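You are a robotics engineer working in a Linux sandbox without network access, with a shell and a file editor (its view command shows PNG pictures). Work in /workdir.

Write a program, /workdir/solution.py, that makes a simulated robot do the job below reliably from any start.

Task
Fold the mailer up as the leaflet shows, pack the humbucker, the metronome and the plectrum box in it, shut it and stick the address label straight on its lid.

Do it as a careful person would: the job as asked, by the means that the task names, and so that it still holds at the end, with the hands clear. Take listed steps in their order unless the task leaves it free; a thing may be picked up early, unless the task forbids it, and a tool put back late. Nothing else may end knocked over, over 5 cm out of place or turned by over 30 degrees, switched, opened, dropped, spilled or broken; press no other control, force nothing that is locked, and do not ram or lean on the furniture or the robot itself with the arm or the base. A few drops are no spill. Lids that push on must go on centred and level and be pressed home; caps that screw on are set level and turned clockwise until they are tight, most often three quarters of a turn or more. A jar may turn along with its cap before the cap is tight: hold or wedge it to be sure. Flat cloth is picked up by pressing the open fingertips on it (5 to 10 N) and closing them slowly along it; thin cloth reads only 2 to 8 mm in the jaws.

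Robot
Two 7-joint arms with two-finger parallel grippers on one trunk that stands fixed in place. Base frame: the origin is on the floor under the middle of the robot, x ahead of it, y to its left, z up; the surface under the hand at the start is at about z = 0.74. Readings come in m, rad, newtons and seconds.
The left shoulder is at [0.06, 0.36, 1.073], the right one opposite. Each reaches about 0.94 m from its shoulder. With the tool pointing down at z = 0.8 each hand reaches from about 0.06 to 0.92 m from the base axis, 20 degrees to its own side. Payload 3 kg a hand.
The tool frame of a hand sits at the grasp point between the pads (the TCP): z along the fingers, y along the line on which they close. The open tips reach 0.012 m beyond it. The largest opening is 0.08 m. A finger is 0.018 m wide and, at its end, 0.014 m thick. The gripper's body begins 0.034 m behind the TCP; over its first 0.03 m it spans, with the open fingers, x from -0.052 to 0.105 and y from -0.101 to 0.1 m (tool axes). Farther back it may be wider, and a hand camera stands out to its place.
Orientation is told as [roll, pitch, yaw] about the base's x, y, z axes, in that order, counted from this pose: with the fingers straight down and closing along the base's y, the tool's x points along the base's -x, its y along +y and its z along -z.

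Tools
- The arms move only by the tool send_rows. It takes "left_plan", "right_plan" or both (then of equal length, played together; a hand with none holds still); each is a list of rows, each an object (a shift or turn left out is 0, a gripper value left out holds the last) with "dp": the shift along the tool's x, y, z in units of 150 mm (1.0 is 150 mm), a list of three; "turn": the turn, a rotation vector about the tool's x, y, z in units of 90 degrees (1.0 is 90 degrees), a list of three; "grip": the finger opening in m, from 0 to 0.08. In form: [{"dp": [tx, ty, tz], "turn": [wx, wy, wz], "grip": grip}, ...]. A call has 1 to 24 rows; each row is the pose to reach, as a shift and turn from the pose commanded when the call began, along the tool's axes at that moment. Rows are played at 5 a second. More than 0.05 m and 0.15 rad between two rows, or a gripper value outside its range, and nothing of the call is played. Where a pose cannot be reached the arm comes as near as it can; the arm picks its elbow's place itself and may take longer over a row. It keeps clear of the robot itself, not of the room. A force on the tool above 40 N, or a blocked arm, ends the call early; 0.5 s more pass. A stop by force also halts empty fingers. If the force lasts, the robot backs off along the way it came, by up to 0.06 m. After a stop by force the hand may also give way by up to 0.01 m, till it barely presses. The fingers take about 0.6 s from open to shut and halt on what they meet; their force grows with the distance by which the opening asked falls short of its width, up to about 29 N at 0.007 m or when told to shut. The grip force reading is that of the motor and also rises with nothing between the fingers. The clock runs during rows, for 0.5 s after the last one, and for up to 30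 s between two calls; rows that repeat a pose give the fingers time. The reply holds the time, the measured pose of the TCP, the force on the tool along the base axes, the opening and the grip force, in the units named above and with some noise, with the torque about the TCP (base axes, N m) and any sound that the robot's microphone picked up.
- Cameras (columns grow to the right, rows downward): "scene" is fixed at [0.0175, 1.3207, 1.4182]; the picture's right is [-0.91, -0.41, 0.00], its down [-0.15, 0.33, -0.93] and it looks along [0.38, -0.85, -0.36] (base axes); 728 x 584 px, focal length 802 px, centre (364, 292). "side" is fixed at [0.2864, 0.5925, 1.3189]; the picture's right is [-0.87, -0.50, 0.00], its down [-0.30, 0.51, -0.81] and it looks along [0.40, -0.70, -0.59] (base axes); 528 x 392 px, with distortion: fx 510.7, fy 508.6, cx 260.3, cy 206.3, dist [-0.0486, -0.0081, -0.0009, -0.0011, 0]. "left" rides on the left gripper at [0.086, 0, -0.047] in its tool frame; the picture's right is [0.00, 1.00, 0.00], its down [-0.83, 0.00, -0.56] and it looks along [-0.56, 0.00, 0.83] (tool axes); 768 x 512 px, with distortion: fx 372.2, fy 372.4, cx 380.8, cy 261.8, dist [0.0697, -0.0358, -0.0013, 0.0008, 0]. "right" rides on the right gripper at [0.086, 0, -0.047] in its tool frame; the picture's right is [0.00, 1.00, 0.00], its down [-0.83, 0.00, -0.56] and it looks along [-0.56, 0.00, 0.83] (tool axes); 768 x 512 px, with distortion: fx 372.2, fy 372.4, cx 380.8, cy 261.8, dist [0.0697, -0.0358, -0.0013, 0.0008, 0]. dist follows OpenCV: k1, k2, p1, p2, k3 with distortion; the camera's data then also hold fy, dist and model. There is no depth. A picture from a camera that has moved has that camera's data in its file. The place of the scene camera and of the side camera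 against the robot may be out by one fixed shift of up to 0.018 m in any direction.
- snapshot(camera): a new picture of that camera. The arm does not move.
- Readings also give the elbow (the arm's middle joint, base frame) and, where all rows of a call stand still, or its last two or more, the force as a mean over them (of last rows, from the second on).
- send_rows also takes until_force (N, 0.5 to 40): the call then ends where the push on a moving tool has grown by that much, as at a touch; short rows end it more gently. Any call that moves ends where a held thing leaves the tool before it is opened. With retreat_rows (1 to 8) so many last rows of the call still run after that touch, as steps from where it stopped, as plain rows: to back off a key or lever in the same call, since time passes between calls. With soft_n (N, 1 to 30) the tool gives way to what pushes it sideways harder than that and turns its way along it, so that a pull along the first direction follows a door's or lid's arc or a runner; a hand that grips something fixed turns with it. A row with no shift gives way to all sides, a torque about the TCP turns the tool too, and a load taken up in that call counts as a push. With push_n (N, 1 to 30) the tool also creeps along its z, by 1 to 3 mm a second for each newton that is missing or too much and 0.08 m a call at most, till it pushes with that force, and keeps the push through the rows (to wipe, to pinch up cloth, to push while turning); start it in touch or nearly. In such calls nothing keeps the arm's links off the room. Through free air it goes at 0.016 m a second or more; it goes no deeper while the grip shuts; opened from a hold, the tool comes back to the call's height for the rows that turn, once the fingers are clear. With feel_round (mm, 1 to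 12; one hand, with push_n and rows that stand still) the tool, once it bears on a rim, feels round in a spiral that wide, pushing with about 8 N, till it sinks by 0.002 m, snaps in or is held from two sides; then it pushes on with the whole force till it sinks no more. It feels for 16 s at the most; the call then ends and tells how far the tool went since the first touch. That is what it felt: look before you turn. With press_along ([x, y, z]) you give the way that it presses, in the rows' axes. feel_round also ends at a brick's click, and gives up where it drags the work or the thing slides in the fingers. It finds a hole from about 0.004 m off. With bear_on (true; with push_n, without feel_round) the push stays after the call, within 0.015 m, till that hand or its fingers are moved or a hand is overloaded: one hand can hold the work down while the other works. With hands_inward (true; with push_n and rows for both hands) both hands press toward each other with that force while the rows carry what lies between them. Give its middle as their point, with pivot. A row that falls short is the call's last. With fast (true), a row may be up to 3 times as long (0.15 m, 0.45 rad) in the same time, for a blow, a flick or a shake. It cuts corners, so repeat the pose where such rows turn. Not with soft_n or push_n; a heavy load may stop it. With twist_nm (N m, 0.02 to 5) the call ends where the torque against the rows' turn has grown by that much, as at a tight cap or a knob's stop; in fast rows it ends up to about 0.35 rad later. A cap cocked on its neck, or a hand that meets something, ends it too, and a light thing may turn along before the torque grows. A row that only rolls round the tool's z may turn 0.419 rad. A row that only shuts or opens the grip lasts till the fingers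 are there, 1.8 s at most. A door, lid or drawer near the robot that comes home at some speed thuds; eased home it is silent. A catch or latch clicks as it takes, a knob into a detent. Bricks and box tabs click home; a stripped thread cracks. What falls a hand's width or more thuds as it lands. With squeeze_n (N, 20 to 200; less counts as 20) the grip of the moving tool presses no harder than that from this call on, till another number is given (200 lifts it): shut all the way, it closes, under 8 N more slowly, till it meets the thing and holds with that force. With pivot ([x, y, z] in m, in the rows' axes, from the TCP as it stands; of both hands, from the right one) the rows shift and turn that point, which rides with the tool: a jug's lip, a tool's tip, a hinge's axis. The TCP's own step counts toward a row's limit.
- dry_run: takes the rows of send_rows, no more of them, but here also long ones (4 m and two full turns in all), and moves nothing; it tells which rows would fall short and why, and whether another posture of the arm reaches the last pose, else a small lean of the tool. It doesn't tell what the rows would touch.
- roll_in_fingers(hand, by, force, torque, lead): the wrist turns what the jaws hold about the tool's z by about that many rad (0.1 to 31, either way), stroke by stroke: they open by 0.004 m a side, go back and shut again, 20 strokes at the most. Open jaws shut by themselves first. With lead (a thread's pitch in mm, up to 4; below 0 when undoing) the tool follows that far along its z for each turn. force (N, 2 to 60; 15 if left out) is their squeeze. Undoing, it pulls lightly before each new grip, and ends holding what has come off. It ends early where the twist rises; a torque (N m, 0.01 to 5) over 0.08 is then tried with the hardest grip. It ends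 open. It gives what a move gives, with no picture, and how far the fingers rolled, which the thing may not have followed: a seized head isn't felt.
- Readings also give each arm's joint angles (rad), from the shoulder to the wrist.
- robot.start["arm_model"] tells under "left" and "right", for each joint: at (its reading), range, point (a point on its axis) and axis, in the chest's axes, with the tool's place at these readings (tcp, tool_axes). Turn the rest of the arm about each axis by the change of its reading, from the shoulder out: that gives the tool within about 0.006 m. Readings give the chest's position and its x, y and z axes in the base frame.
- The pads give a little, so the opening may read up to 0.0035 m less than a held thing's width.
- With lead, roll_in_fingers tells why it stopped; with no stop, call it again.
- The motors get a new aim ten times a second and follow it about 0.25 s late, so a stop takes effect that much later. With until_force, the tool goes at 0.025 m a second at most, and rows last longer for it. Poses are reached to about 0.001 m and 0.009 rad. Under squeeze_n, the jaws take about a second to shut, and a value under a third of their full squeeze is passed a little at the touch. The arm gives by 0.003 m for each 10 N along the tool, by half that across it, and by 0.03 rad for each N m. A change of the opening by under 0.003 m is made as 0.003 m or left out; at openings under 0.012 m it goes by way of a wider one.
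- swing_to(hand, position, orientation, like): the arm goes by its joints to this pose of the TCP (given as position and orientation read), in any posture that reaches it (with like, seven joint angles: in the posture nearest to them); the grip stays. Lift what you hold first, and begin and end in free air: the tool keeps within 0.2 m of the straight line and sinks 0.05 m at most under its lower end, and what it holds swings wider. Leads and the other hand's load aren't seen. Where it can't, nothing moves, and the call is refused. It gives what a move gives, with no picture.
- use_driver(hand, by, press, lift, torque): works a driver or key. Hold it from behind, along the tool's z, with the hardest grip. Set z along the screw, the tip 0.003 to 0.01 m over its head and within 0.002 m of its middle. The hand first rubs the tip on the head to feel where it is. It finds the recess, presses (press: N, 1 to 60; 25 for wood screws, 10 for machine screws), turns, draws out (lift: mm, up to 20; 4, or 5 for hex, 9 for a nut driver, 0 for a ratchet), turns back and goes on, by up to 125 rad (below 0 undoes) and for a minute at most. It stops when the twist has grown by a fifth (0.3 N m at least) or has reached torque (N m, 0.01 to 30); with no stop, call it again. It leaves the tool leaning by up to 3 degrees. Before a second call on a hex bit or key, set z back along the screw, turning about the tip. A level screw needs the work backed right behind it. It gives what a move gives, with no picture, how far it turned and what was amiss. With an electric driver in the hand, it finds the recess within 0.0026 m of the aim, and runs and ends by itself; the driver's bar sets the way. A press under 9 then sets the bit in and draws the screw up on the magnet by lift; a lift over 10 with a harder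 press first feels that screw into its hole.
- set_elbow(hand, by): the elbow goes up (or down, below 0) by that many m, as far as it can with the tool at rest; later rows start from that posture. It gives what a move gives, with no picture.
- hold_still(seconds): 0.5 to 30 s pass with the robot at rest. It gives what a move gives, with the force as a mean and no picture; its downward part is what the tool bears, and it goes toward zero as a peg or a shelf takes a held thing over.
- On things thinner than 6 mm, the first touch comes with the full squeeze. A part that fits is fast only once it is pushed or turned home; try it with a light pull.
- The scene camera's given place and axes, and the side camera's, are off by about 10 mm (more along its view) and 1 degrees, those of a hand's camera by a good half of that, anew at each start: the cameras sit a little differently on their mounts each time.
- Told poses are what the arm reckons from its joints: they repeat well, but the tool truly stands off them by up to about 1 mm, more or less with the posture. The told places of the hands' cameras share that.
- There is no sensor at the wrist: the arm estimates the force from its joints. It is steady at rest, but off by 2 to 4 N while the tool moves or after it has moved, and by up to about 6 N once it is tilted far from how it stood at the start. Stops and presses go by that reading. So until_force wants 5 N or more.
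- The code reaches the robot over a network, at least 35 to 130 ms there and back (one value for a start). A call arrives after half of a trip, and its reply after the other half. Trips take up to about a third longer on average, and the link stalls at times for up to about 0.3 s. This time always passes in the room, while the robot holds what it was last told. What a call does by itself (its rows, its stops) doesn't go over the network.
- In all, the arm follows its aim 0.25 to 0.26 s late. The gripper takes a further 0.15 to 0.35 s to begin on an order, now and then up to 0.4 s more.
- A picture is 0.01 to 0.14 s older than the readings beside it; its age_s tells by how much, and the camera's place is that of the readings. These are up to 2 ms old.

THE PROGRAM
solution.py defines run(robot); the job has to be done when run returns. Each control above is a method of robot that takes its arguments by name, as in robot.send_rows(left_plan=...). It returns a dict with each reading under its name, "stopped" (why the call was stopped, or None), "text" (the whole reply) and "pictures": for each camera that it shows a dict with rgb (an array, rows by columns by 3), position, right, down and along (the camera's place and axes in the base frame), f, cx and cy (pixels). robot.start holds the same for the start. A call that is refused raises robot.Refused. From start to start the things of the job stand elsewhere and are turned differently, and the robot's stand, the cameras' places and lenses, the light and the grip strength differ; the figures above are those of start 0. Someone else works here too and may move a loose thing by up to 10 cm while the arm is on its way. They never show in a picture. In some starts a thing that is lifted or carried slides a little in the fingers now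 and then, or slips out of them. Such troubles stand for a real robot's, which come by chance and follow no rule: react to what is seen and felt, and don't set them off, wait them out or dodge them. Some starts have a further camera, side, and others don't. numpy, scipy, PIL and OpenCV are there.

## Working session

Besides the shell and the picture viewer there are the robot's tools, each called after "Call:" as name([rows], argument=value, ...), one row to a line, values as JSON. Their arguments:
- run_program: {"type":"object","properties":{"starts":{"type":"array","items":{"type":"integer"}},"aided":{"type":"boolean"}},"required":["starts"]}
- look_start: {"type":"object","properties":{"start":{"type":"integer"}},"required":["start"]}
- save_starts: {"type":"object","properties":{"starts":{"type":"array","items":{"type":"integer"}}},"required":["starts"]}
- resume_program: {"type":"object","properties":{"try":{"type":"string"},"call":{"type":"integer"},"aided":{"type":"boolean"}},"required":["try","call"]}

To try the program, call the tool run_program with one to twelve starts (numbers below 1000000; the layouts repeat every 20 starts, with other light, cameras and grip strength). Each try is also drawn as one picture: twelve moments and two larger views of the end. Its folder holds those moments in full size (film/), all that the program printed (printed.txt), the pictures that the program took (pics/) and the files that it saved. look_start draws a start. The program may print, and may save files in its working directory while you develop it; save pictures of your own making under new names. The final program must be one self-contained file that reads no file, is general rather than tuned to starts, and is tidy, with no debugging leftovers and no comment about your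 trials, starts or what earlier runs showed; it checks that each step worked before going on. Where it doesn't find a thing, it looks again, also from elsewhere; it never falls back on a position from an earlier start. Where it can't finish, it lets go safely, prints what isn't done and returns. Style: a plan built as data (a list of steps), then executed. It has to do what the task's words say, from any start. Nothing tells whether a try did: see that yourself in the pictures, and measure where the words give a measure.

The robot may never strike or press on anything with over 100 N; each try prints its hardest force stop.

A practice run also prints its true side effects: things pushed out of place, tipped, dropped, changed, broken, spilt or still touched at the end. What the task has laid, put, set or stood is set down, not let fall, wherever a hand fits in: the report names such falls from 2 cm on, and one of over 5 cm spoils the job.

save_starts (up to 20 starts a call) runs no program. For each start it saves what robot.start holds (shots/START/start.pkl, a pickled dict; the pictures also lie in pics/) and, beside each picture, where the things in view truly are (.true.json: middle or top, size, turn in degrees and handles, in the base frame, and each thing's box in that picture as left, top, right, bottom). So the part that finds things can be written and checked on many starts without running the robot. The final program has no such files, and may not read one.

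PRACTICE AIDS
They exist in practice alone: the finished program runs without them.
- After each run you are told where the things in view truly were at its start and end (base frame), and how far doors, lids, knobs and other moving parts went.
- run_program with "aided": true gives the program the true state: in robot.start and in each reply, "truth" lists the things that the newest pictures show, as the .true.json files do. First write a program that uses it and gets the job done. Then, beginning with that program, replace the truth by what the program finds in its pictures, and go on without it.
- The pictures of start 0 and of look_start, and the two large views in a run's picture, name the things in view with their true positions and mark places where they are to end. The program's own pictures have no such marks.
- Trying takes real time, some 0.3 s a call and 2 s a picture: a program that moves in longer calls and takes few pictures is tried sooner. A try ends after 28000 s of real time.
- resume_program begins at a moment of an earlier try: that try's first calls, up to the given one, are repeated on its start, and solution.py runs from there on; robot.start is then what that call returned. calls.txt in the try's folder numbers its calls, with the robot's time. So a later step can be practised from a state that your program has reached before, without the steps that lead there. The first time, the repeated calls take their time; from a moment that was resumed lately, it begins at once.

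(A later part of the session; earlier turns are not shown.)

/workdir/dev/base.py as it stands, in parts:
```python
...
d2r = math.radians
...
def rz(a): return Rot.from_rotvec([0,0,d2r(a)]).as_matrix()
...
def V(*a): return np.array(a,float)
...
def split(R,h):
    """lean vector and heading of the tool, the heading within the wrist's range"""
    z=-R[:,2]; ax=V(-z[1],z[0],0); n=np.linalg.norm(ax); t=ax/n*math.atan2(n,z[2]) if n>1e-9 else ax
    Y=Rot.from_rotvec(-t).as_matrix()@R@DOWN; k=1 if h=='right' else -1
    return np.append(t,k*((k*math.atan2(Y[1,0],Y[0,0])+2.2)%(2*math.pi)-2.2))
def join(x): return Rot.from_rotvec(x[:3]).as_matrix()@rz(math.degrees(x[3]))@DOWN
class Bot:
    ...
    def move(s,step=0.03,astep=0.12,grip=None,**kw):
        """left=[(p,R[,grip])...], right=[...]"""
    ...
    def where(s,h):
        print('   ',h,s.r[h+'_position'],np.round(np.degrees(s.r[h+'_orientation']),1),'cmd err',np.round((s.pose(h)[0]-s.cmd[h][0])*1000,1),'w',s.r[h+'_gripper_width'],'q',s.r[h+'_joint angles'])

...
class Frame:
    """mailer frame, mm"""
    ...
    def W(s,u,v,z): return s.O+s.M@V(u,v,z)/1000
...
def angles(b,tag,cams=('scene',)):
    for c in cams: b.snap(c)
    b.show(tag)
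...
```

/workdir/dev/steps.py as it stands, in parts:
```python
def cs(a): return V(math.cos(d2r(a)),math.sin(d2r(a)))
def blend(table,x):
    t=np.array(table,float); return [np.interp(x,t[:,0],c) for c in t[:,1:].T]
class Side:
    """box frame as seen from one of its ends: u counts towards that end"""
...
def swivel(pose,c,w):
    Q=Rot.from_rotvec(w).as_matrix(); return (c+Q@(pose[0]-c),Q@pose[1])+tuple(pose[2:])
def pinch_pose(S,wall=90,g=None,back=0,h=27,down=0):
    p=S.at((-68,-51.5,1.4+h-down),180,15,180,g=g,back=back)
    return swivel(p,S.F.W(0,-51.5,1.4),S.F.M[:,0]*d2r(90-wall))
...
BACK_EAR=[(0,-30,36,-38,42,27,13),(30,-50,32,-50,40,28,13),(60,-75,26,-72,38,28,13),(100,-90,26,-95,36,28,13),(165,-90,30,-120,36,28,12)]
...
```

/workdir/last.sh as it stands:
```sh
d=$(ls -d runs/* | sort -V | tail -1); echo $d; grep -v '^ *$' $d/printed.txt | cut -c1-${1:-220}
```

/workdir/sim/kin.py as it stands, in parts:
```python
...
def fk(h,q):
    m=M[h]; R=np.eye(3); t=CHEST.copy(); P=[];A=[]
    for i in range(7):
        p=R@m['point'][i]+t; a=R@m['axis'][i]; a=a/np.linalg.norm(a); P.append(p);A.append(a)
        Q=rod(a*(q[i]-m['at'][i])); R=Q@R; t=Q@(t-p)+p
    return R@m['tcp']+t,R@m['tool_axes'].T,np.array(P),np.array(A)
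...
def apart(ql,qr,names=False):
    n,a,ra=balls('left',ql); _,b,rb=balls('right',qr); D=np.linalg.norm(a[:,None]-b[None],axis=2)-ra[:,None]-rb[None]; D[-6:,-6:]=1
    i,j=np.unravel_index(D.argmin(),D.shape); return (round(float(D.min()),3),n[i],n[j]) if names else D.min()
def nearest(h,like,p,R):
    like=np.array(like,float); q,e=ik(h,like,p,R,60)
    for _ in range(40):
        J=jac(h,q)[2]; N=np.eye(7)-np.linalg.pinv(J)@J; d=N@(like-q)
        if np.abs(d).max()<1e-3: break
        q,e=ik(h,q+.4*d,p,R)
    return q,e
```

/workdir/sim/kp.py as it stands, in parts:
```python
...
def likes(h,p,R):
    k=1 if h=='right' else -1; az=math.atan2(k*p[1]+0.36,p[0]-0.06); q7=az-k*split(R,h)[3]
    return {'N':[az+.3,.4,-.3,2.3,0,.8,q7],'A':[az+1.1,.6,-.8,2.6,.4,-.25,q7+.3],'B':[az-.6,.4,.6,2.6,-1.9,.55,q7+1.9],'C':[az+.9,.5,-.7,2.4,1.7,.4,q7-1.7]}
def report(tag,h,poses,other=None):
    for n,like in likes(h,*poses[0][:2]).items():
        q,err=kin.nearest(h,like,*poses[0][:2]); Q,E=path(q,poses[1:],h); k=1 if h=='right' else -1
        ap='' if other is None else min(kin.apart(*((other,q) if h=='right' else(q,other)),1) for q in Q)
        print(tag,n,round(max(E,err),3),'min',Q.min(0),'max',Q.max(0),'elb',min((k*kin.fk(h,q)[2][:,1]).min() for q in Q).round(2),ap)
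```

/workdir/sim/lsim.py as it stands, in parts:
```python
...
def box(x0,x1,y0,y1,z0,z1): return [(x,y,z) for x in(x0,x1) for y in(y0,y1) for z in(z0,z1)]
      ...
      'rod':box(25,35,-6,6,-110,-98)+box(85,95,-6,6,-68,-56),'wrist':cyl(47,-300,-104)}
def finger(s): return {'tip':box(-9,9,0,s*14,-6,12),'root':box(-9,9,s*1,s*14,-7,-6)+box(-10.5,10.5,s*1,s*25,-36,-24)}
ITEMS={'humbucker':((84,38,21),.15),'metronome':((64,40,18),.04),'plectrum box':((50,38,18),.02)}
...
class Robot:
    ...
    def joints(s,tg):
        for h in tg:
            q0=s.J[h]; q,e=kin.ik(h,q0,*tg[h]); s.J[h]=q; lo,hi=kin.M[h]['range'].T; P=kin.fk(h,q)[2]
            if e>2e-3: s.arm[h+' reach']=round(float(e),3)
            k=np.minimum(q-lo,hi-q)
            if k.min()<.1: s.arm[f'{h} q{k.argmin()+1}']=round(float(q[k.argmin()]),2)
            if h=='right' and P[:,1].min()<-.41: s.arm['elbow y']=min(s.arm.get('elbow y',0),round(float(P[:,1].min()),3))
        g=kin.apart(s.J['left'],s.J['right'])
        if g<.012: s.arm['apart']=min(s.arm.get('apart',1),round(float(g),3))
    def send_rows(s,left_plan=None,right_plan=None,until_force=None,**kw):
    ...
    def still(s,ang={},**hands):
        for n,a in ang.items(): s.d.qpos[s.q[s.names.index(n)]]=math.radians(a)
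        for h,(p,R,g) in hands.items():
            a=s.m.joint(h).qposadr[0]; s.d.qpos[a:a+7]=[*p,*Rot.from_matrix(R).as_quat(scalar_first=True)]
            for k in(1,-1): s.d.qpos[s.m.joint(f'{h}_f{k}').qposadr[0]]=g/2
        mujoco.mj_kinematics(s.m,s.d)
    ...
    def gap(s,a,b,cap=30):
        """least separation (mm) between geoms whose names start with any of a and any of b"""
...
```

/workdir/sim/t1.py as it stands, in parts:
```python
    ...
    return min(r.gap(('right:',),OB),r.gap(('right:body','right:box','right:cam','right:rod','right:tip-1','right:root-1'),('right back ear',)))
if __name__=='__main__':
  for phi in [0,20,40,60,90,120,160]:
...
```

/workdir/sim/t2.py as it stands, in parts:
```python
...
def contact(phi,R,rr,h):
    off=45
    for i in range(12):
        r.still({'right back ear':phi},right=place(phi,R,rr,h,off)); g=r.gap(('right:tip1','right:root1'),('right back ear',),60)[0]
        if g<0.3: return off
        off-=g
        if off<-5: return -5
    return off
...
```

```bash
cd /workdir; cat > /tmp/k3.py <<'E'
exec(open('/workdir/sim/kp.py').read())
ql=[1.251,0.555,-0.625,2.323,1.318,0.522,-2.051]; qr=[0.899,0.702,-0.353,1.892,2.878,-0.23,-2.276]
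print(kin.apart(ql,qr,1)); print(kin.M['right']['range'])
np.set_printoptions(precision=3)
for h,q in(('left',ql),('right',qr)): print(kin.fk(h,q)[2])
E
python /tmp/k3.py; grep -l 'would meet' runs/*/printed.txt; grep -h -A3 'would meet' runs/*/printed.txt | cut -c1-230 | head -80
```

```text
(0.1, 'l6', 'l6')
[[-2.86  2.86]
 [-1.73  1.73]
 [-2.86  2.86]
 [ 0.1   3.04]
 [-2.86  2.86]
 [-0.58  3.12]
 [-3.65  2.08]]
[[0.06  0.36  1.073]
 [0.06  0.36  1.073]
 [0.112 0.202 1.342]
 [0.176 0.163 1.306]
 [0.403 0.106 0.991]
 [0.403 0.106 0.991]
 [0.481 0.118 0.877]]
[[ 0.06  -0.36   1.073]
 [ 0.06  -0.36   1.073]
 [ 0.187 -0.2    1.314]
 [ 0.246 -0.172  1.264]
 [ 0.509 -0.059  0.995]
 [ 0.509 -0.059  0.995]
 [ 0.507 -0.13   0.876]]
runs/009_start1/printed.txt
runs/012_start8/printed.txt
runs/017_start1/printed.txt
runs/019_start1/printed.txt
runs/022_start1/printed.txt
runs/025_start1/printed.txt
runs/030_start1/printed.txt
   >> ['left hand out of reach, approached as far as the arm can: row 5 (row 5: the arm would meet the other arm; short by 0.003 m and 0.0 rad)']
[48.6] a 40:  | [0.544, -0.022, 0.741] -92.0 t0 | FL [0.2, 2.7, 0.8] FR [7.1, -1.6, 30.9]
   >> ['left hand out of reach, approached as far as the arm can: row 2 (row 2: the arm would meet the other arm; short by 0.004 m and 0.0 rad)']
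[49.5] a 50:  | [0.544, -0.022, 0.741] -92.0 t0 | FL [0.0, 2.8, 1.0] FR [6.9, -1.5, 31.0]
   >> ['left hand out of reach, approached as far as the arm can: row 2 (row 2: the arm would meet the other arm; short by 0.004 m and 0.0 rad)']
[50.5] a 60:  | [0.544, -0.022, 0.741] -92.0 t0 | FL [-0.1, 2.9, 1.0] FR [6.8, -1.5, 31.0]
   >> ['left hand out of reach, approached as far as the arm can: row 2 (row 2: the arm would meet the other arm; short by 0.004 m and 0.0 rad)']
[51.4] a 70:  | [0.544, -0.022, 0.741] -92.0 t0 | FL [-0.3, 3.1, 1.1] FR [6.9, -1.5, 31.0]
   >> ['left hand out of reach, approached as far as the arm can: row 2 (row 2: the arm would meet the other arm; short by 0.004 m and 0.0 rad)']
[52.3] a 80:  | [0.544, -0.022, 0.741] -92.0 t0 | FL [-0.3, 3.0, 0.8] FR [6.8, -1.5, 30.9]
   >> ['left hand out of reach, approached as far as the arm can: row 2 (row 2: the arm would meet the other arm; short by 0.004 m and 0.0 rad)']
[53.3] a 90:  | [0.544, -0.022, 0.741] -92.0 t0 | FL [-0.3, 2.8, 0.8] FR [6.7, -1.5, 30.9]
[55.9] off:  | [0.544, -0.022, 0.741] -92.0 t0 | FL [-0.4, 1.6, 1.0] FR [6.7, -1.7, 31.4]
[70.2] press:  | [0.54, -0.022, 0.742] -92.0 t0 | FL [0.0, 2.0, 0.4] FR [-7.8, -1.4, 29.3]
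--
   >> ['left hand out of reach, approached as far as the arm can: row 14 (row 14: the arm would meet the other arm; short by 0.025 m and 0.122 rad)']
   >> ['left hand out of reach, approached as far as the arm can: row 1 (row 1: the arm would meet the other arm; short by 0.018 m and 0.0 rad)']
   >> ['left hand out of reach, approached as far as the arm can: row 1 (row 1: the arm would meet the other arm; short by 0.024 m and 0.035 rad)']
   >> ['left hand out of reach, approached as far as the arm can: row 9 (row 9: the arm would meet the other arm; short by 0.004 m and 0.0 rad)']
    left [0.5065, 0.0305, 0.853] [  3.4  -0.1 -91.4] cmd err [ -8.5  20.4 104.6] w 0.0799 q [-0.668, 1.709, 1.595, 2.126, -1.733, 1.655, -0.148]
[23.0] touch:  | [0.583, -0.034, 0.742] -98.0 t0 | FL [-1.0, -0.9, 0.4] FR [-11.0, -3.8, 28.2]
pad z at touch 98.66227757256006
   >> ['left hand out of reach, approached as far as the arm can: row 2 (row 2: the arm would meet the other arm; short by 0.022 m and 0.017 rad)', 'stopped in row 3 (right hand): the force on the tool passed its limit at 40 N (th
   >> ['left hand out of reach, approached as far as the arm can: row 1 (row 1: the arm would meet the other arm; short by 0.026 m and 0.035 rad)']
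[26.4] ready:  | [0.583, -0.034, 0.742] -98.0 t0 | FL [-0.6, -0.2, 1.8] FR [-0.7, -0.4, 2.1]
   >> ['stopped in row 2 (left hand): the arm was blocked (arm near the other arm); the commanded pose is now the measured one']
    pad [ -46.  -119.7  175.7] w 0.0799 [27.2] v -105:  | [0.583, -0.034, 0.742] -98.0 t0 | FL [-0.4, 0.2, 1.7] FR [0.1, 0.1, 0.6]
   >> ['left hand out of reach, approached as far as the arm can: row 2 (row 2: the arm would meet the other arm; short by 0.003 m and 0.0 rad)']
   >> ['left hand out of reach, approached as far as the arm can: row 2 (row 2: the arm would meet the other arm; short by 0.003 m and 0.0 rad)']
    pad [ -46.  -119.9  174.6] w 0.0799 [30.0] v -103:  | [0.583, -0.034, 0.742] -98.0 t0 | FL [-0.4, 0.0, 2.6] FR [0.0, -0.1, 0.6]
    pad [ -46.  -119.9  174.6] w 0.0799 [30.8] v -101.5:  | [0.583, -0.034, 0.742] -98.0 t0 | FL [-0.5, 0.3, 2.7] FR [-0.1, 0.0, 0.6]
    pad [ -46.  -119.9  174.6] w 0.0799 [31.6] v -100.5:  | [0.583, -0.034, 0.742] -98.0 t0 | FL [-0.6, 0.0, 2.5] FR [0.0, -0.1, 0.6]
   >> ['left hand out of reach, approached as far as the arm can: row 2 (row 2: the arm would meet the other arm; short by 0.004 m and 0.0 rad)']
   >> ['left hand out of reach, approached as far as the arm can: row 2 (row 2: the arm would meet the other arm; short by 0.004 m and 0.0 rad)']
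    pad [ -46.  -119.9  174.6] w 0.0799 [33.6] -100.5 5:  | [0.583, -0.034, 0.742] -98.0 t0 | FL [-0.6, 0.0, 2.5] FR [0.0, -0.1, 0.6]
    pad [ -44.8 -119.6  179.1] w 0.0799 [35.0] -100 10:  | [0.583, -0.034, 0.742] -98.0 t0 | FL [-0.1, 1.3, 1.2] FR [0.0, 0.0, 0.4]
    pad [ -45.5 -118.   185.4] w 0.0799 [36.4] -99 16:  | [0.583, -0.034, 0.742] -98.0 t0 | FL [-0.9, 0.5, 0.8] FR [0.0, -0.1, 0.5]
--
   >> ['left hand out of reach, approached as far as the arm can: row 5 (row 5: the arm would meet the other arm; short by 0.004 m and 0.0 rad)']
    pad [-48.6 -85.8 208.6] w 0.0799 [46.3] -62 38:  | [0.584, -0.034, 0.742] -98.0 t0 | FL [-2.3, -0.3, -0.6] FR [-0.1, 0.2, 0.2]
   >> ['left hand out of reach, approached as far as the arm can: row 2 (row 2: the arm would meet the other arm; short by 0.004 m and 0.0 rad)']
    pad [-48.6 -85.8 208.6] w 0.0799 [47.3] -53 32:  | [0.584, -0.034, 0.742] -98.0 t0 | FL [-2.2, -0.2, -0.7] FR [-0.1, 0.1, 0.1]
real 60.02956748008728

--
   >> ['left hand out of reach, approached as far as the arm can: row 10 (row 10: the arm would meet the other arm; short by 0.022 m and 0.07 rad)']
   >> ['left hand out of reach, approached as far as the arm can: row 1 (row 1: the arm would meet the other arm; short by 0.024 m and 0.0 rad)']
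[68.4] fw 75: BW=25 FW=-2 | [0.486, -0.02, 0.741] -89.0 t0 | FL [0.5, 3.1, -0.4] FR [-2.8, -0.7, 22.6]
[71.2] fw off: BW=25 FW=-2 | [0.486, -0.02, 0.741] -89.0 t0 | FL [0.7, 2.3, 0.3] FR [-2.6, -1.2, 22.7]
[73.5] free: BW=25 FW=-2 | [0.485, -0.02, 0.742] -89.0 t0 | FL [-0.1, 1.5, 1.0] FR [-0.1, 0.6, -0.3]
--
     left hand would fall short: row 17, 18, 19, 20, 21, 22, 23 (row 17: the arm would meet the other arm; short by 0.011 m and 0.0 rad; another posture of the arm reaches the last pose)
(0, 0, 0) (-90, 0, 0) 0 0 
     left hand would fall short: row 16, 17, 18, 19, 20, 21, 22, 23 (row 16: the arm would meet the other arm; short by 0.006 m and 0.0 rad; another posture of the arm reaches the last pose)
(-90, 0, 0) (180, 0, 0) 0 0 
     left hand would fall short: row 16, 17, 18, 19, 20, 21, 22, 23 (row 16: the arm would meet the other arm; short by 0.009 m and 0.0 rad; another posture of the arm reaches the last pose)
(0, 0, 0) (180, 0, 0) 0 0 
     left hand would fall short: row 17, 18, 19, 20, 21, 22, 23 (row 17: the arm would meet the other arm; short by 0.011 m and 0.0 rad; another posture of the arm reaches the last pose)
(0, 20, 0) (180, 20, 180) 0 0 
     every row is in reach
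(0, 20, 0) (-90, 0, 0) 0 0 
     left hand would fall short: row 20, 21, 22, 23 (row 20: the arm would meet the other arm; short by 0.012 m and 0.0 rad; another posture of the arm reaches the last pose)
(-90, 0, 0) (-90, 0, 0) 50 0 
     left hand would fall short: row 18, 19, 20, 21, 22, 23 (row 18: the arm would meet the other arm; short by 0.012 m and 0.0 rad; another posture of the arm reaches the last pose)
(-90, 0, 0) (-90, 0, 0) 100 0 
     left hand would fall short: row 21, 22, 23 (row 21: the arm would meet the other arm; short by 0.011 m and 0.0 rad; another posture of the arm reaches the last pose)
(-90, 0, 0) (-90, 0, 0) -100 0 
     left hand would fall short: row 16, 17, 18, 19, 20, 21, 22, 23 (row 16: the arm would meet the other arm; short by 0.011 m and 0.0 rad; another posture of the arm reaches the last pose)
(-90, 0, 0) (-90, 0, 0) 150 0 
     left hand would fall short: row 21, 22, 23 (row 21: joint 1 at its end (1 is at the shoulder); short by 0.011 m and 0.0 rad; another posture of the arm reaches the last pose)
(-90, 0, 0) (-90, 0, 0) 0 100 
     left hand would fall short: row 12, 13, 14, 15, 16, 17, 18, 19, 20, 21, 22, 23 (row 12: the arm would meet the other arm; short by 0.009 m and 0.0 rad; another posture of the arm reaches the last pose)
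(0, 20, 0) (-90, 0, 0) 80 0 
     left hand would fall short: row 23 (row 23: the arm would meet the other arm; short by 0.008 m and 0.0 rad; another posture of the arm reaches the last pose)
(0, 20, 0) (-90, 0, 0) 30 30 
     left hand would fall short: row 19, 20, 21, 22, 23 (row 19: the arm would meet the other arm; short by 0.012 m and 0.0 rad; another posture of the arm reaches the last pose)
(-90, 20, 0) (-90, 20, 180) 0 0 
     every row is in reach
real 21.144798040390015
--
```

```bash
cd /workdir; cat > dev/e18.py <<'E'
def run_(robot):
    b=Bot(robot); t0=time.time()
    F=Frame(V(0.533,0.021,0.74),rz(-89)); S=Side(F,1); wall=82
    up=V(0,*cs(wall)); inn=V(0,*cs(wall+90))
    def at(a,extra=0,back=0):
        cam,lean,to,r,h,off=blend(BACK_EAR,a); c,s=cs(a)
        return S.at(V(95,51.5,1.4)+(V(c,0,0)+inn*s)*r+up*h+(V(s,0,0)-inn*c)*(off+extra),cam,lean,to,y=47,g=80,back=back)
    angles(b,'0',('right',)); b.where('right')
    for a in(7,14,25,40):
        b.move(right=[at(a)]); angles(b,str(a),('right',)); b.where('right'); print(b.T.get('mailer right back ear'))
E
cat dev/base.py dev/steps.py dev/e18.py > solution.py
```

```text
(no output)
```

Call:
resume_program(try="030_start1", call=69, aided=true)

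```text
start 1: the program ran to its end; ended at 150 s after 9 calls; force stops 0; side effects: po mailer front is still touched; picture: runs/031_start1/film.png
truly, at the start (base frame, m): mailer middle [0.521, -0.018, 0.741], turned -91.0 degrees; humbucker middle [0.586, 0.333, 0.75], turned 125.0 degrees; mailer inside top [0.525, -0.018, 0.743], turned -91.0 degrees; metronome middle [0.635, 0.217, 0.749], turned 26.0 degrees; plectrum box middle [0.737, 0.342, 0.749], turned 141.0 degrees; address label middle [0.647, -0.33, 0.816], turned -109.0 degrees; power lead middle [0.575, 0.472, 0.742]; power plug middle [0.687, 0.451, 0.745], turned 90.0 degrees; power plug middle [0.687, 0.493, 0.745], turned 90.0 degrees; patch lead middle [0.573, 0.558, 0.743]; patch plug middle [0.694, 0.537, 0.746], turned 90.0 degrees; mailer right back ear middle [0.594, -0.137, 0.741], turned to 0.0 degrees (shut 90.0, open 0.0); mailer right wall top middle [0.517, -0.172, 0.741], turned to 0.0 degrees (shut 90.0, open 0.0); mailer right inner wall middle [0.516, -0.201, 0.741], turned to 0.0 degrees (shut 90.0, open 0.0); mailer right lid wing middle [0.673, -0.128, 0.741], turned to 0.0 degrees (shut 90.0, open 0.0); patch plug middle [0.694, 0.579, 0.746], turned 90.0 degrees
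truly, at the end (base frame, m): mailer middle [0.535, 0.017, 0.742], turned -89.0 degrees; humbucker middle [0.586, 0.333, 0.75], turned 125.0 degrees; mailer inside top [0.539, 0.017, 0.743], turned -89.0 degrees; metronome middle [0.635, 0.218, 0.749], turned 26.0 degrees; plectrum box middle [0.737, 0.342, 0.749], turned 141.0 degrees; address label middle [0.647, -0.33, 0.816], turned -109.0 degrees; mailer left front ear middle [0.481, 0.134, 0.767], turned to -1.0 degrees (shut 90.0, open 0.0); mailer right back ear middle [0.601, -0.099, 0.764], turned to -1.4 degrees (shut 90.0, open 0.0); mailer right wall top middle [0.538, -0.137, 0.742], turned to 0.0 degrees (shut 90.0, open 0.0); mailer right inner wall middle [0.539, -0.166, 0.742], turned to -0.1 degrees (shut 90.0, open 0.0); mailer right outer wall middle [0.538, -0.108, 0.742], turned to 0.1 degrees (shut 90.0, open 0.0); mailer front wall middle [0.484, 0.016, 0.768], turned to 89.5 degrees (shut 90.0, open 0.0); mailer left outer wall middle [0.533, 0.142, 0.742], turned to 0.2 degrees (shut 90.0, open 0.0); mailer right lid wing middle [0.631, -0.087, 0.836], turned to 0.0 degrees (shut 90.0, open 0.0); mailer left wall top middle [0.533, 0.172, 0.742], turned to -0.6 degrees (shut 90.0, open 0.0); mailer right front ear middle [0.507, -0.075, 0.767], turned to 98.0 degrees (shut 90.0, open 0.0)
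truly, parts that move: mailer right back ear turns from 90 (shut) to 0 (open) degrees: 0 at the start, -5.4 to 0 on the way, -1.4 at the end; mailer right wall top turns from 90 (shut) to 0 (open) degrees: 0 at the start, 0 to 0 on the way, 0 at the end; mailer right inner wall turns from 90 (shut) to 0 (open) degrees: 0 at the start, -0.1 to 0 on the way, -0.1 at the end; mailer right lid wing turns from 90 (shut) to 0 (open) degrees: 0 at the start, 0 to 0 on the way, 0 at the end; mailer left lid wing turns from 90 (shut) to 0 (open) degrees: 0 at the start, 0 to 0.4 on the way, 0.3 at the end; mailer left inner wall turns from 90 (shut) to 0 (open) degrees: 0.6 at the start, 0.6 to 0.6 on the way, 0.6 at the end; mailer left wall top turns from 90 (shut) to 0 (open) degrees: -0.6 at the start, -0.6 to -0.6 on the way, -0.6 at the end; mailer left back ear turns from 90 (shut) to 0 (open) degrees: -0.9 at the start, -0.9 to -0.9 on the way, -0.9 at the end
```

```bash
cd /workdir; ./last.sh 330; ls runs/031_start1/pics; python - <<'E'
import cv2,glob,numpy as np
fs=sorted(glob.glob('runs/031_start1/pics/*right.png'))
ims=[cv2.imread(f) for f in fs][-5:][:4]
cv2.imwrite('v/a.png',np.vstack([np.hstack(ims[:2]),np.hstack(ims[2:4])]))
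E
```

```text
runs/031_start1
[146.1] 0: FW=90 RBE=-5 | [0.536, 0.018, 0.741] -89.0 t0 | FL [-3.0, 1.8, 23.5] FR [8.1, -11.5, 14.5]
    right [0.6489, -0.151, 0.7867] [ -5.3 -35.7  62.5] cmd err [0. 0. 0.] w 0.0766 q [0.89, 0.74, -0.576, 2.007, 1.848, 0.614, -2.201]
[147.0] 7: FW=90 RBE=-5 | [0.535, 0.017, 0.742] -89.0 t0 | FL [-1.9, 1.9, 22.0] FR [-2.3, -1.8, -0.7]
    right [0.6286, -0.1412, 0.772] [ -4.9 -34.8  58.5] cmd err [-4.   6.5 -8. ] w 0.0796 q [0.925, 0.744, -0.55, 2.035, 1.946, 0.548, -2.21]
{'name': 'mailer right back ear', 'centre': [0.604, -0.098, 0.762], 'handles': [[0.603, -0.116, 0.758]], 'moves': 'turns', 'axis': [-0.51, -0.01, -0.86], 'pivot': [0.602, -0.076, 0.765], 'now': -5.4, 'shut_open': [90.0, 0.0]}
[147.8] 14: FW=90 | [0.535, 0.017, 0.742] -89.0 t0 | FL [-1.9, 1.4, 21.6] FR [-2.3, 0.5, 0.1]
    right [0.6217, -0.1441, 0.7729] [ -3.7 -34.   53.3] cmd err [-3.6  6.4 -7.2] w 0.0796 q [0.96, 0.738, -0.567, 2.058, 1.972, 0.513, -2.143]
{'name': 'mailer right back ear', 'centre': [0.601, -0.099, 0.764], 'handles': [[0.6, -0.116, 0.76]], 'moves': 'turns', 'axis': [-0.46, -0.01, -0.89], 'pivot': [0.601, -0.076, 0.766], 'now': -1.4, 'shut_open': [90.0, 0.0]}
[148.8] 25: FW=90 | [0.535, 0.017, 0.742] -89.0 t0 | FL [-1.5, 1.9, 21.5] FR [-0.9, -0.1, -0.4]
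    right [0.6097, -0.1465, 0.7727] [ -1.8 -32.8  45.3] cmd err [-3.8  6.8 -7.7] w 0.0796 q [0.979, 0.719, -0.553, 2.082, 2.011, 0.44, -2.054]
{'name': 'mailer right back ear', 'centre': [0.601, -0.099, 0.764], 'handles': [[0.6, -0.116, 0.76]], 'moves': 'turns', 'axis': [-0.46, -0.01, -0.89], 'pivot': [0.601, -0.076, 0.766], 'now': -1.4, 'shut_open': [90.0, 0.0]}
[149.8] 40: FW=90 RFE=98 | [0.535, 0.017, 0.742] -89.0 t0 | FL [-1.9, 1.2, 21.6] FR [-1.6, -1.3, -0.1]
    right [0.5924, -0.1486, 0.7737] [ -0.2 -30.4  32.9] cmd err [-3.6  6.  -7.5] w 0.0796 q [1.009, 0.7, -0.524, 2.105, 2.056, 0.304, -1.888]
{'name': 'mailer right back ear', 'centre': [0.601, -0.099, 0.764], 'handles': [[0.6, -0.116, 0.76]], 'moves': 'turns', 'axis': [-0.46, -0.01, -0.89], 'pivot': [0.601, -0.076, 0.766], 'now': -1.4, 'shut_open': [90.0, 0.0]}
094_right.json
094_right.png
096_right.json
096_right.png
098_right.json
098_right.png
100_right.json
100_right.png
102_right.json
102_right.png
```

View /workdir/v/a.png

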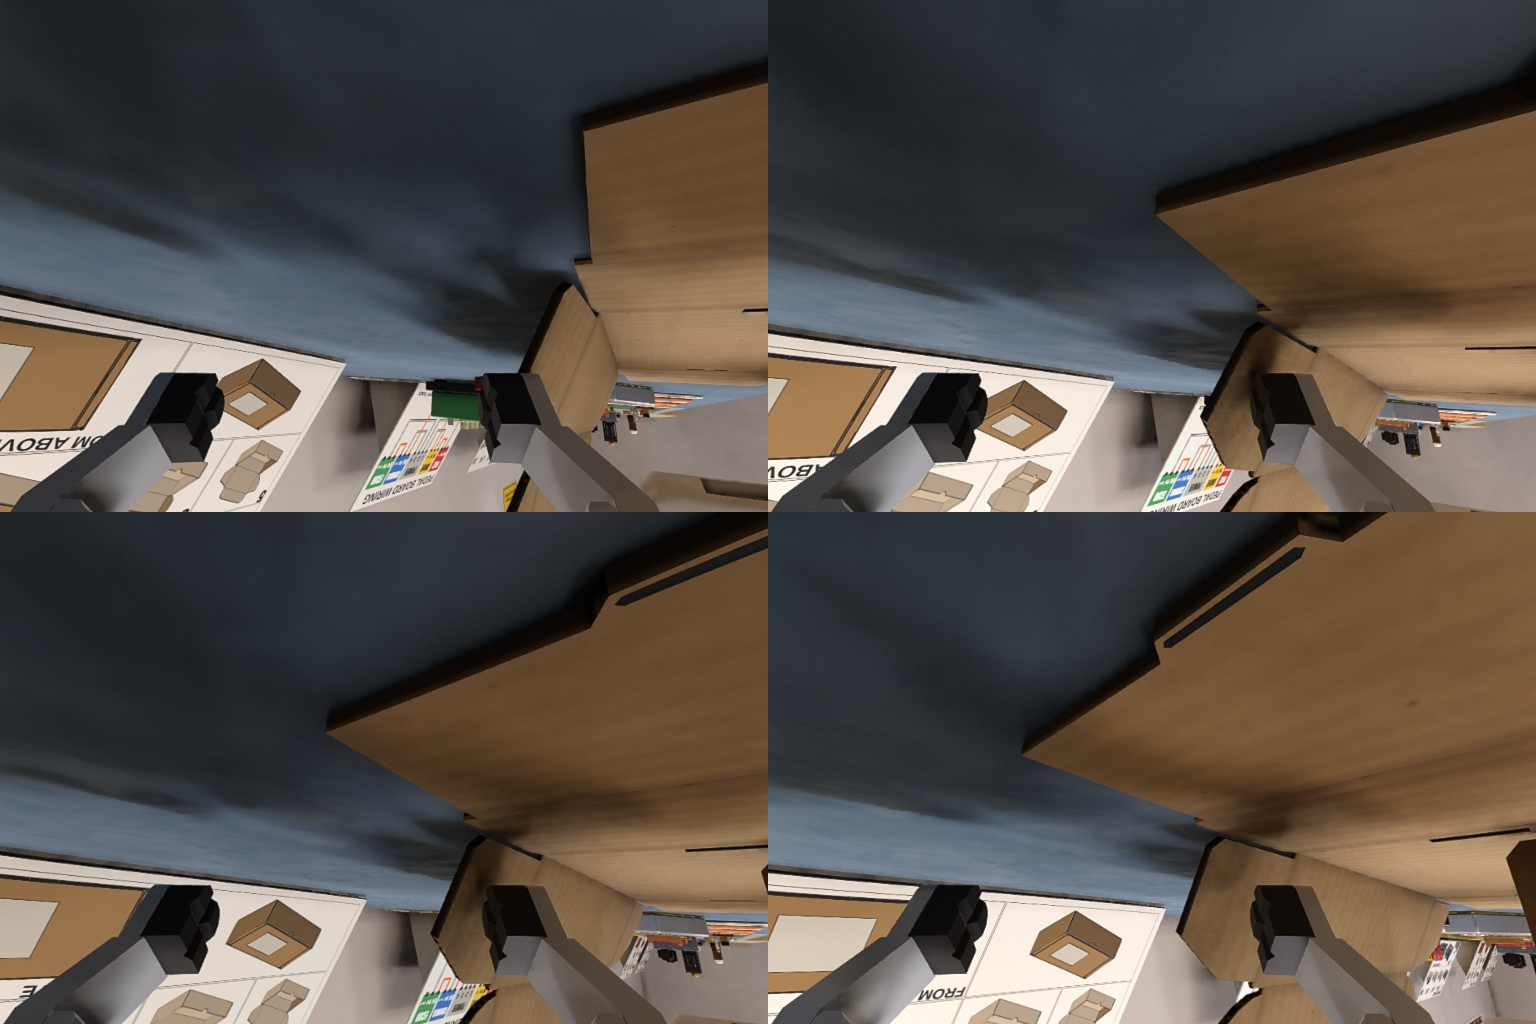

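```bash
cd /workdir; cat > /tmp/k3.py <<'E'
exec(open('/workdir/sim/kp.py').read())
ql=[1.251,0.555,-0.625,2.323,1.318,0.522,-2.051]; qr=[0.899,0.702,-0.353,1.892,2.878,-0.23,-2.276]
np.set_printoptions(precision=3)
for h,q in(('left',ql),('right',qr)): print(kin.fk(h,q)[3]); print(kin.M[h]['axis'])
E
python /tmp/k3.py; cat runs/031_start1/pics/094_right.json; grep -h -A3 'would meet' runs/022*/printed.txt runs/025*/printed.txt | cut -c1-230 | grep -A2 '>>'
```

```text
[[ 0.     0.    -1.   ]
 [ 0.949  0.314  0.   ]
 [-0.166  0.5   -0.85 ]
 [ 0.613  0.727  0.308]
 [-0.451  0.002  0.893]
 [-0.474  0.847 -0.241]
 [-0.014  0.267  0.964]]
[[ 0.     0.    -1.   ]
 [-0.059  0.998  0.   ]
 [ 0.036  0.002 -0.999]
 [-0.065  0.998 -0.   ]
 [-0.734 -0.048  0.678]
 [-0.065  0.998  0.   ]
 [ 0.    -0.     1.   ]]
[[ 0.     0.     1.   ]
 [-0.783  0.622  0.   ]
 [ 0.402  0.505  0.764]
 [-0.57   0.791 -0.223]
 [ 0.553  0.168 -0.816]
 [ 0.709 -0.61   0.355]
 [ 0.439 -0.013 -0.899]]
[[ 0.     0.     1.   ]
 [-0.232  0.973  0.   ]
 [ 0.076  0.018  0.997]
 [-0.313  0.95   0.007]
 [ 0.827  0.276 -0.491]
 [-0.316  0.949  0.   ]
 [-0.     0.    -1.   ]]
{"position": [0.6018, -0.2324, 0.774], "right": [-0.8604, 0.5039, -0.0761], "down": [0.1111, 0.3312, 0.937], "along": [0.4974, 0.7977, -0.341], "f": 372.2, "cx": 380.8, "cy": 261.8, "fy": 372.4, "dist": [0.0697, -0.0358, -0.0013, 0.0008, 0], "model": "radial", "age_s": 0.045}   >> ['right hand out of reach, approached as far as the arm can: row 9 (row 9: the arm would meet the other arm; short by 0.006 m and 0.0 rad)']
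    left [0.5293, 0.0705, 0.7573] [ 0.1 21.4 -0.8] cmd err [ 4.2 -0.6  8. ] w 0.0779 q [0.368, 0.696, 0.145, 1.904, 0.098, 0.883, 0.407]
    right [0.4777, -0.0582, 0.7887] [   1.7   32.  -177.1] cmd err [-25.    0.9  13.8] w 0.0796 q [1.515, 0.77, -0.592, 2.135, 2.182, -0.122, 2.019]
--
   >> ['right hand out of reach, approached as far as the arm can: row 11 (row 11: the arm would meet the other arm; short by 0.009 m and 0.122 rad)']
    left [0.5281, 0.0703, 0.7574] [ 0.1 21.7 -1.2] cmd err [ 3.  -0.8  8.1] w 0.0781 q [0.37, 0.696, 0.145, 1.902, 0.098, 0.89, 0.401]
    right [0.4907, -0.1148, 0.8601] [ -0.5   0.  152.5] cmd err [ 86.  -38.1  43.7] w 0.0796 q [0.745, 0.225, -0.218, 2.419, 0.11, 0.497, -2.225]
```

View /workdir/runs/030_start1/film/11_152s.png

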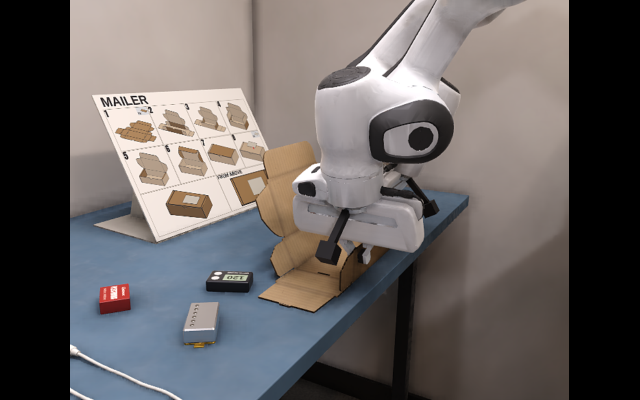

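```bash
cd /workdir; cat > /tmp/k3.py <<'E'
exec(open('/workdir/sim/kp.py').read())
import re,glob
D=[([1.251,0.555,-0.625,2.323,1.318,0.522,-2.051],[0.899,0.702,-0.353,1.892,2.878,-0.23,-2.276]),
([0.368,0.696,0.145,1.904,0.098,0.883,0.407],[1.515,0.77,-0.592,2.135,2.182,-0.122,2.019]),
([0.37,0.696,0.145,1.902,0.098,0.89,0.401],[0.745,0.225,-0.218,2.419,0.11,0.497,-2.225])]
np.set_printoptions(precision=3)
def sk(h,q):
    p,R,P,A=kin.fk(h,q); z=R[:,2]; j7=p-.2104*z
    return {'elb':P[3],'w':P[4],'j7':j7,'fl':p-.1034*z,'tcp':p,'bulge':P[4]+A[5]*.08}
for ql,qr in D:
    a,b=sk('left',ql),sk('right',qr); print(kin.apart(ql,qr,1),list(a))
    print(np.array([[np.linalg.norm(x-y) for y in b.values()] for x in a.values()]))
E
python /tmp/k3.py; grep -h -A1 '^    left .* q ' runs/02[3-9]*/printed.txt | grep -B1 '^    right' | cut -c1-200 | head; grep -h -B1 -A1 'fw top' runs/028*/printed.txt | cut -c1-200
```

```text
(0.1, 'l6', 'l6') ['elb', 'w', 'j7', 'fl', 'tcp', 'bulge']
[[0.345 0.507 0.524 0.614 0.705 0.552]
 [0.42  0.196 0.241 0.28  0.346 0.27 ]
 [0.485 0.208 0.277 0.297 0.349 0.271]
 [0.536 0.213 0.266 0.25  0.276 0.28 ]
 [0.599 0.262 0.294 0.243 0.232 0.324]
 [0.468 0.274 0.316 0.347 0.402 0.349]]
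(0.048, 'l6', 'bulge') ['elb', 'w', 'j7', 'fl', 'tcp', 'bulge']
[[0.392 0.398 0.434 0.511 0.594 0.357]
 [0.531 0.218 0.232 0.221 0.257 0.146]
 [0.594 0.278 0.272 0.236 0.245 0.215]
 [0.621 0.256 0.264 0.194 0.169 0.216]
 [0.663 0.275 0.296 0.206 0.143 0.261]
 [0.591 0.279 0.306 0.289 0.308 0.207]]
(0.06, 'w', 'hand') ['elb', 'w', 'j7', 'fl', 'tcp', 'bulge']
[[0.548 0.464 0.457 0.511 0.577 0.395]
 [0.641 0.298 0.242 0.224 0.253 0.256]
 [0.682 0.317 0.248 0.218 0.235 0.297]
 [0.724 0.346 0.296 0.228 0.199 0.323]
 [0.777 0.4   0.367 0.28  0.215 0.377]
 [0.708 0.377 0.319 0.301 0.319 0.333]]
    left [0.4806, 0.0694, 0.8329] [-0.1 10.1 -1.1] cmd err [29.5 -0.3 -2.1] w 0.0298 q [0.426, 0.367, 0.155, 2.25, 0.063, 0.681, 0.504]
    right [0.5075, -0.0838, 0.9177] [ -8.5 -29.8  88.6] cmd err [-63.3   8.1 -23.9] w 0.0796 q [-0.853, 0.478, 1.267, 2.546, -0.215, 0.108, -0.995]
--
    left [0.4694, 0.0693, 0.8333] [ 0.2  7.1 -1. ] cmd err [18.3 -0.4 -1.7] w 0.0298 q [0.452, 0.332, 0.147, 2.314, 0.03, 0.606, 0.552]
    right [0.5301, -0.0917, 0.9229] [ 11.4 -34.1  62.5] cmd err [-40.5  -0.3 -17.4] w 0.0796 q [-0.852, 0.501, 1.286, 2.459, 0.311, 0.239, -1.119]
--
    left [0.5281, 0.0703, 0.7574] [ 0.1 21.7 -1.2] cmd err [ 3.  -0.8  8.1] w 0.0781 q [0.37, 0.696, 0.145, 1.902, 0.098, 0.89, 0.401]
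    right [0.4907, -0.1148, 0.8601] [ -0.5   0.  152.5] cmd err [ 86.  -38.1  43.7] w 0.0796 q [0.745, 0.225, -0.218, 2.419, 0.11, 0.497, -2.225]
    right [0.4274, -0.187, 0.8761] [  0.3  28.2 179.4] cmd err [-0.4  0.2 -0.3] w 0.0796 q [-0.016, -0.007, 0.321, 2.707, -1.754, 0.154, -1.103]
[55.9] fw top: BW=27 FW=136 LFE=-3 RFE=-3 | [0.536, 0.02, 0.741] -88.0 t0 | FL [-0.7, 3.6, 28.3] FR [-5.5, 0.8, 4.4]
    right [0.4973, -0.0576, 0.7747] [ -0.3  28.3 179.4] cmd err [-1.6  0.8  2.3] w 0.0796 q [0.169, 0.557, 0.382, 2.244, -1.791, 0.417, -0.967]
```

```bash
cd /workdir; python - <<'E'
s=open('sim/lsim.py').read()
s=s.replace("def finger(s): return {'tip':box(-9,9,0,s*14,-6,12),'root':box(-9,9,s*1,s*14,-7,-6)+box(-10.5,10.5,s*1,s*25,-36,-24)}","def finger(s): return {'tip':box(-9,9,0,s*14,-6,12),'root':box(-8,8,s*1,s*13.5,8,9)+box(-10.5,10.5,s*1,s*26,-36,-26)}")
s=s.replace("""        g=kin.apart(s.J['left'],s.J['right'])
        if g<.012: s.arm['apart']=min(s.arm.get('apart',1),round(float(g),3))""","""        g=kin.skel(s.J['left'],s.J['right'])
        if g<.21: s.arm['apart']=min(s.arm.get('apart',1),round(float(g),3))""")
open('sim/lsim.py','w').write(s)
open('sim/kin.py','a').write('''
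def skel(ql,qr):
    out=[]
    for h,q in(('left',ql),('right',qr)):
        p,R,P,A=fk(h,q); z=R[:,2]; K=[P[3],P[4],p-.2104*z,p-.1034*z]
        out.append(np.vstack([np.linspace(a,b,6) for a,b in zip(K,K[1:])]))
    return np.linalg.norm(out[0][:,None]-out[1][None],axis=2).min()
''')
s=open('sim/kp.py').read().replace("kin.apart(*((other,q) if h=='right' else(q,other)),1)","kin.skel(*((other,q) if h=='right' else(q,other))).round(3)")
open('sim/kp.py','w').write(s)
E
cat > /tmp/k4.py <<'E'
exec(open('/workdir/sim/kp.py').read()); import lsim
from scipy.optimize import minimize
r=lsim.Robot((0.535,0.02,-90),edge=0.45); F=Frame(V(.535,0.02,.74),rz(-90)); S=Side(F,1); wall=80
pp=pinch_pose(S); ql=kin.nearest('left',likes('left',*pp)['C'],*pp)[0]
base={'front wall':90,'back wall':wall,'lid':8,'right front ear':98}
up=V(0,*cs(wall)); inn=V(0,*cs(wall+90))
def pose(a,cam,lu,lv,g,rr,h,off):
    c,s=cs(a); return S.at(V(95,51.5,1.4)+(V(c,0,0)+inn*s)*rr+up*h+(V(s,0,0)-inn*c)*off,cam,math.hypot(lu,lv),math.degrees(math.atan2(-lv,lu)),y=g/2+7,g=g)
def ev(a,cam,lu,lv,g,rr,h):
    off=25
    for _ in range(3):
        P=pose(a,cam,lu,lv,g,rr,h,off); r.still({**base,'right back ear':a},right=P,left=pp+(.003,)); d=r.gap(('right:tip1','right:root1'),('right back ear',),60)[0]; off-=d
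    out=[r.gap(('right:',),(k,),40) for k in('lid','right lid wing','back wall','right outer','right inner','front wall','right front ear','left:')]
    return round(off,1),' '.join(f'{x[0]:.0f}{x[1][6:9]}' for x in out),P
if __name__=='__main__':
  for T in [[(0,0,36,0,80,40,26),(30,-15,36,6,80,38,26),(55,-45,28,18,70,36,27),(75,-75,18,20,45,35,27),(100,-90,16,16,30,35,26),(140,-90,16,14,30,35,26)]]:
    Ps=[]
    for a in range(0,141,10):
        o,t,P=ev(a,*blend(T,a)); Ps.append(P); print(a,o,t)
    report('be','right',Ps,ql)
E
python /tmp/k4.py
```

```text
0 13.9 40 15bod 33tip 16tip 22tip 40 40 40
10 13.2 40 15bod 33tip 18tip 23tip 40 40 40
20 12.6 40 16bod 33tip 19tip 24tip 40 40 40
30 11.8 40 16bod 32tip 20tip 24tip 40 40 40
40 11.4 40 12box 31tip 22tip 27tip 40 40 40
50 10.9 40 8box 30tip 23tip 23cam 37bod 33bod 40
60 10.1 39tip 6box 29tip 24tip 21cam 18bod 19bod 40
70 9.1 36tip 6box 28tip 24tip 13tip 23bod 20bod 40
80 8.4 34bod 7box 27tip 17tip 13tip 30bod 19roo 40
90 8.6 30bod 7box 27tip 15tip 13tip 34bod 14roo 40
100 9.0 26bod 7box 27tip 14tip 15tip 30cam 14tip 40
110 10.0 26bod 6box 26tip 14tip 20tip 28cam 14tip 40
120 10.7 21box 5box 26tip 14tip 26tip 26cam 15tip 40
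130 11.2 15box 2box 23tip 14tip 31tip 24cam 16tip 40
140 11.4 9box -1box 20tip 14tip 32bod 21cam 19tip 40
be N 0.0 min [-0.01  0.64  0.26  1.82  0.94 -0.42 -2.11] max [ 0.16  0.85  0.71  2.1   2.13  0.54 -1.76] elb -0.36 0.198
be A 0.0 min [ 0.54  0.57 -0.27  1.87  1.3   0.1  -2.25] max [ 0.76  0.74 -0.08  2.17  1.84  0.79 -0.65] elb -0.36 0.19
be B 0.0 min [-0.87  1.01  0.85  1.89 -1.86  0.17 -0.83] max [-0.63  1.47  1.15  2.19 -1.1   0.63  1.56] elb -0.6 0.232
be C 0.0 min [ 0.85  0.64 -0.64  1.86  1.52  0.31 -2.28] max [ 1.11  0.85 -0.5   2.18  1.88  1.   -0.71] elb -0.36 0.187
```

```bash
cd /workdir; cat > /tmp/k5.py <<'E'
import builtins; src=open('/tmp/k4.py').read().split("if __name__")[0]; exec(src)
def pinch_pose(S,wall=90,g=None,back=0,h=31,down=0):
    p=S.at((-63,-51.5,1.4+h-down),180,22,180,g=g,back=back)
    return swivel(p,S.F.W(0,-51.5,1.4),S.F.M[:,0]*d2r(90-wall))
pp=pinch_pose(S); ql=kin.nearest('left',likes('left',*pp)['C'],*pp)[0]; print(ql)
for T in [[(0,0,36,0,80,40,26),(30,-15,36,6,80,38,26),(55,-45,30,19,60,37,28),(75,-75,24,22,25,36,29),(100,-90,24,19,10,36,29),(140,-90,24,19,10,36,29)]]:
    Ps=[]
    for a in range(0,141,10):
        o,t,P=ev(a,*blend(T,a)); Ps.append(P); print(a,o,t)
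    report('be','right',Ps,ql)
E
python /tmp/k5.py
```

```text
[ 1.32  0.59 -0.74  2.32  1.5   0.67 -2.21]
0 13.9 40 15bod 33tip 16tip 22tip 40 40 40
10 13.2 40 15bod 33tip 18tip 23tip 40 40 40
20 12.6 40 16bod 33tip 19tip 24tip 40 40 40
30 11.8 40 16bod 32tip 20tip 24tip 40 40 40
40 11.1 40 10box 32tip 22tip 27tip 40 40 40
50 10.4 40 8box 31tip 24tip 20cam 34bod 32bod 40
60 9.2 38tip 9box 30tip 24tip 17cam 17bod 18bod 40
70 8.3 36tip 11box 29tip 17tip 14tip 24bod 22bod 40
80 8.3 34tip 12box 28tip 16tip 16tip 30bod 18roo 40
90 8.0 33tip 12box 28tip 17tip 25bod 33bod 15roo 40
100 8.3 31bod 11box 28tip 18tip 20bod 30cam 15tip 40
110 9.2 26box 10box 27tip 18tip 20bod 28cam 14tip 40
120 9.9 20box 9box 25tip 18tip 19bod 26cam 15tip 40
130 10.3 14box 7box 22tip 18tip 19bod 23cam 16tip 40
140 10.4 8box 3box 19tip 17tip 18bod 18cam 18roo 40
be N 0.0 min [-0.01  0.63  0.26  1.91  0.94 -0.13 -2.21] max [ 0.13  0.73  0.52  2.1   2.35  0.54 -1.95] elb -0.36 0.223
be A 0.0 min [ 0.54  0.56 -0.27  1.87  1.3   0.14 -2.25] max [ 0.65  0.74  0.01  2.15  2.05  0.79 -1.25] elb -0.36 0.196
be B 0.0 min [-0.87  1.07  0.85  1.89 -2.03  0.14 -0.83] max [-0.72  1.47  1.15  2.19 -1.1   0.63  1.63] elb -0.6 0.241
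be C 0.0 min [ 0.85  0.61 -0.64  1.86  1.52  0.35 -2.28] max [ 1.04  0.85 -0.42  2.18  2.03  1.   -1.1 ] elb -0.36 0.198
```

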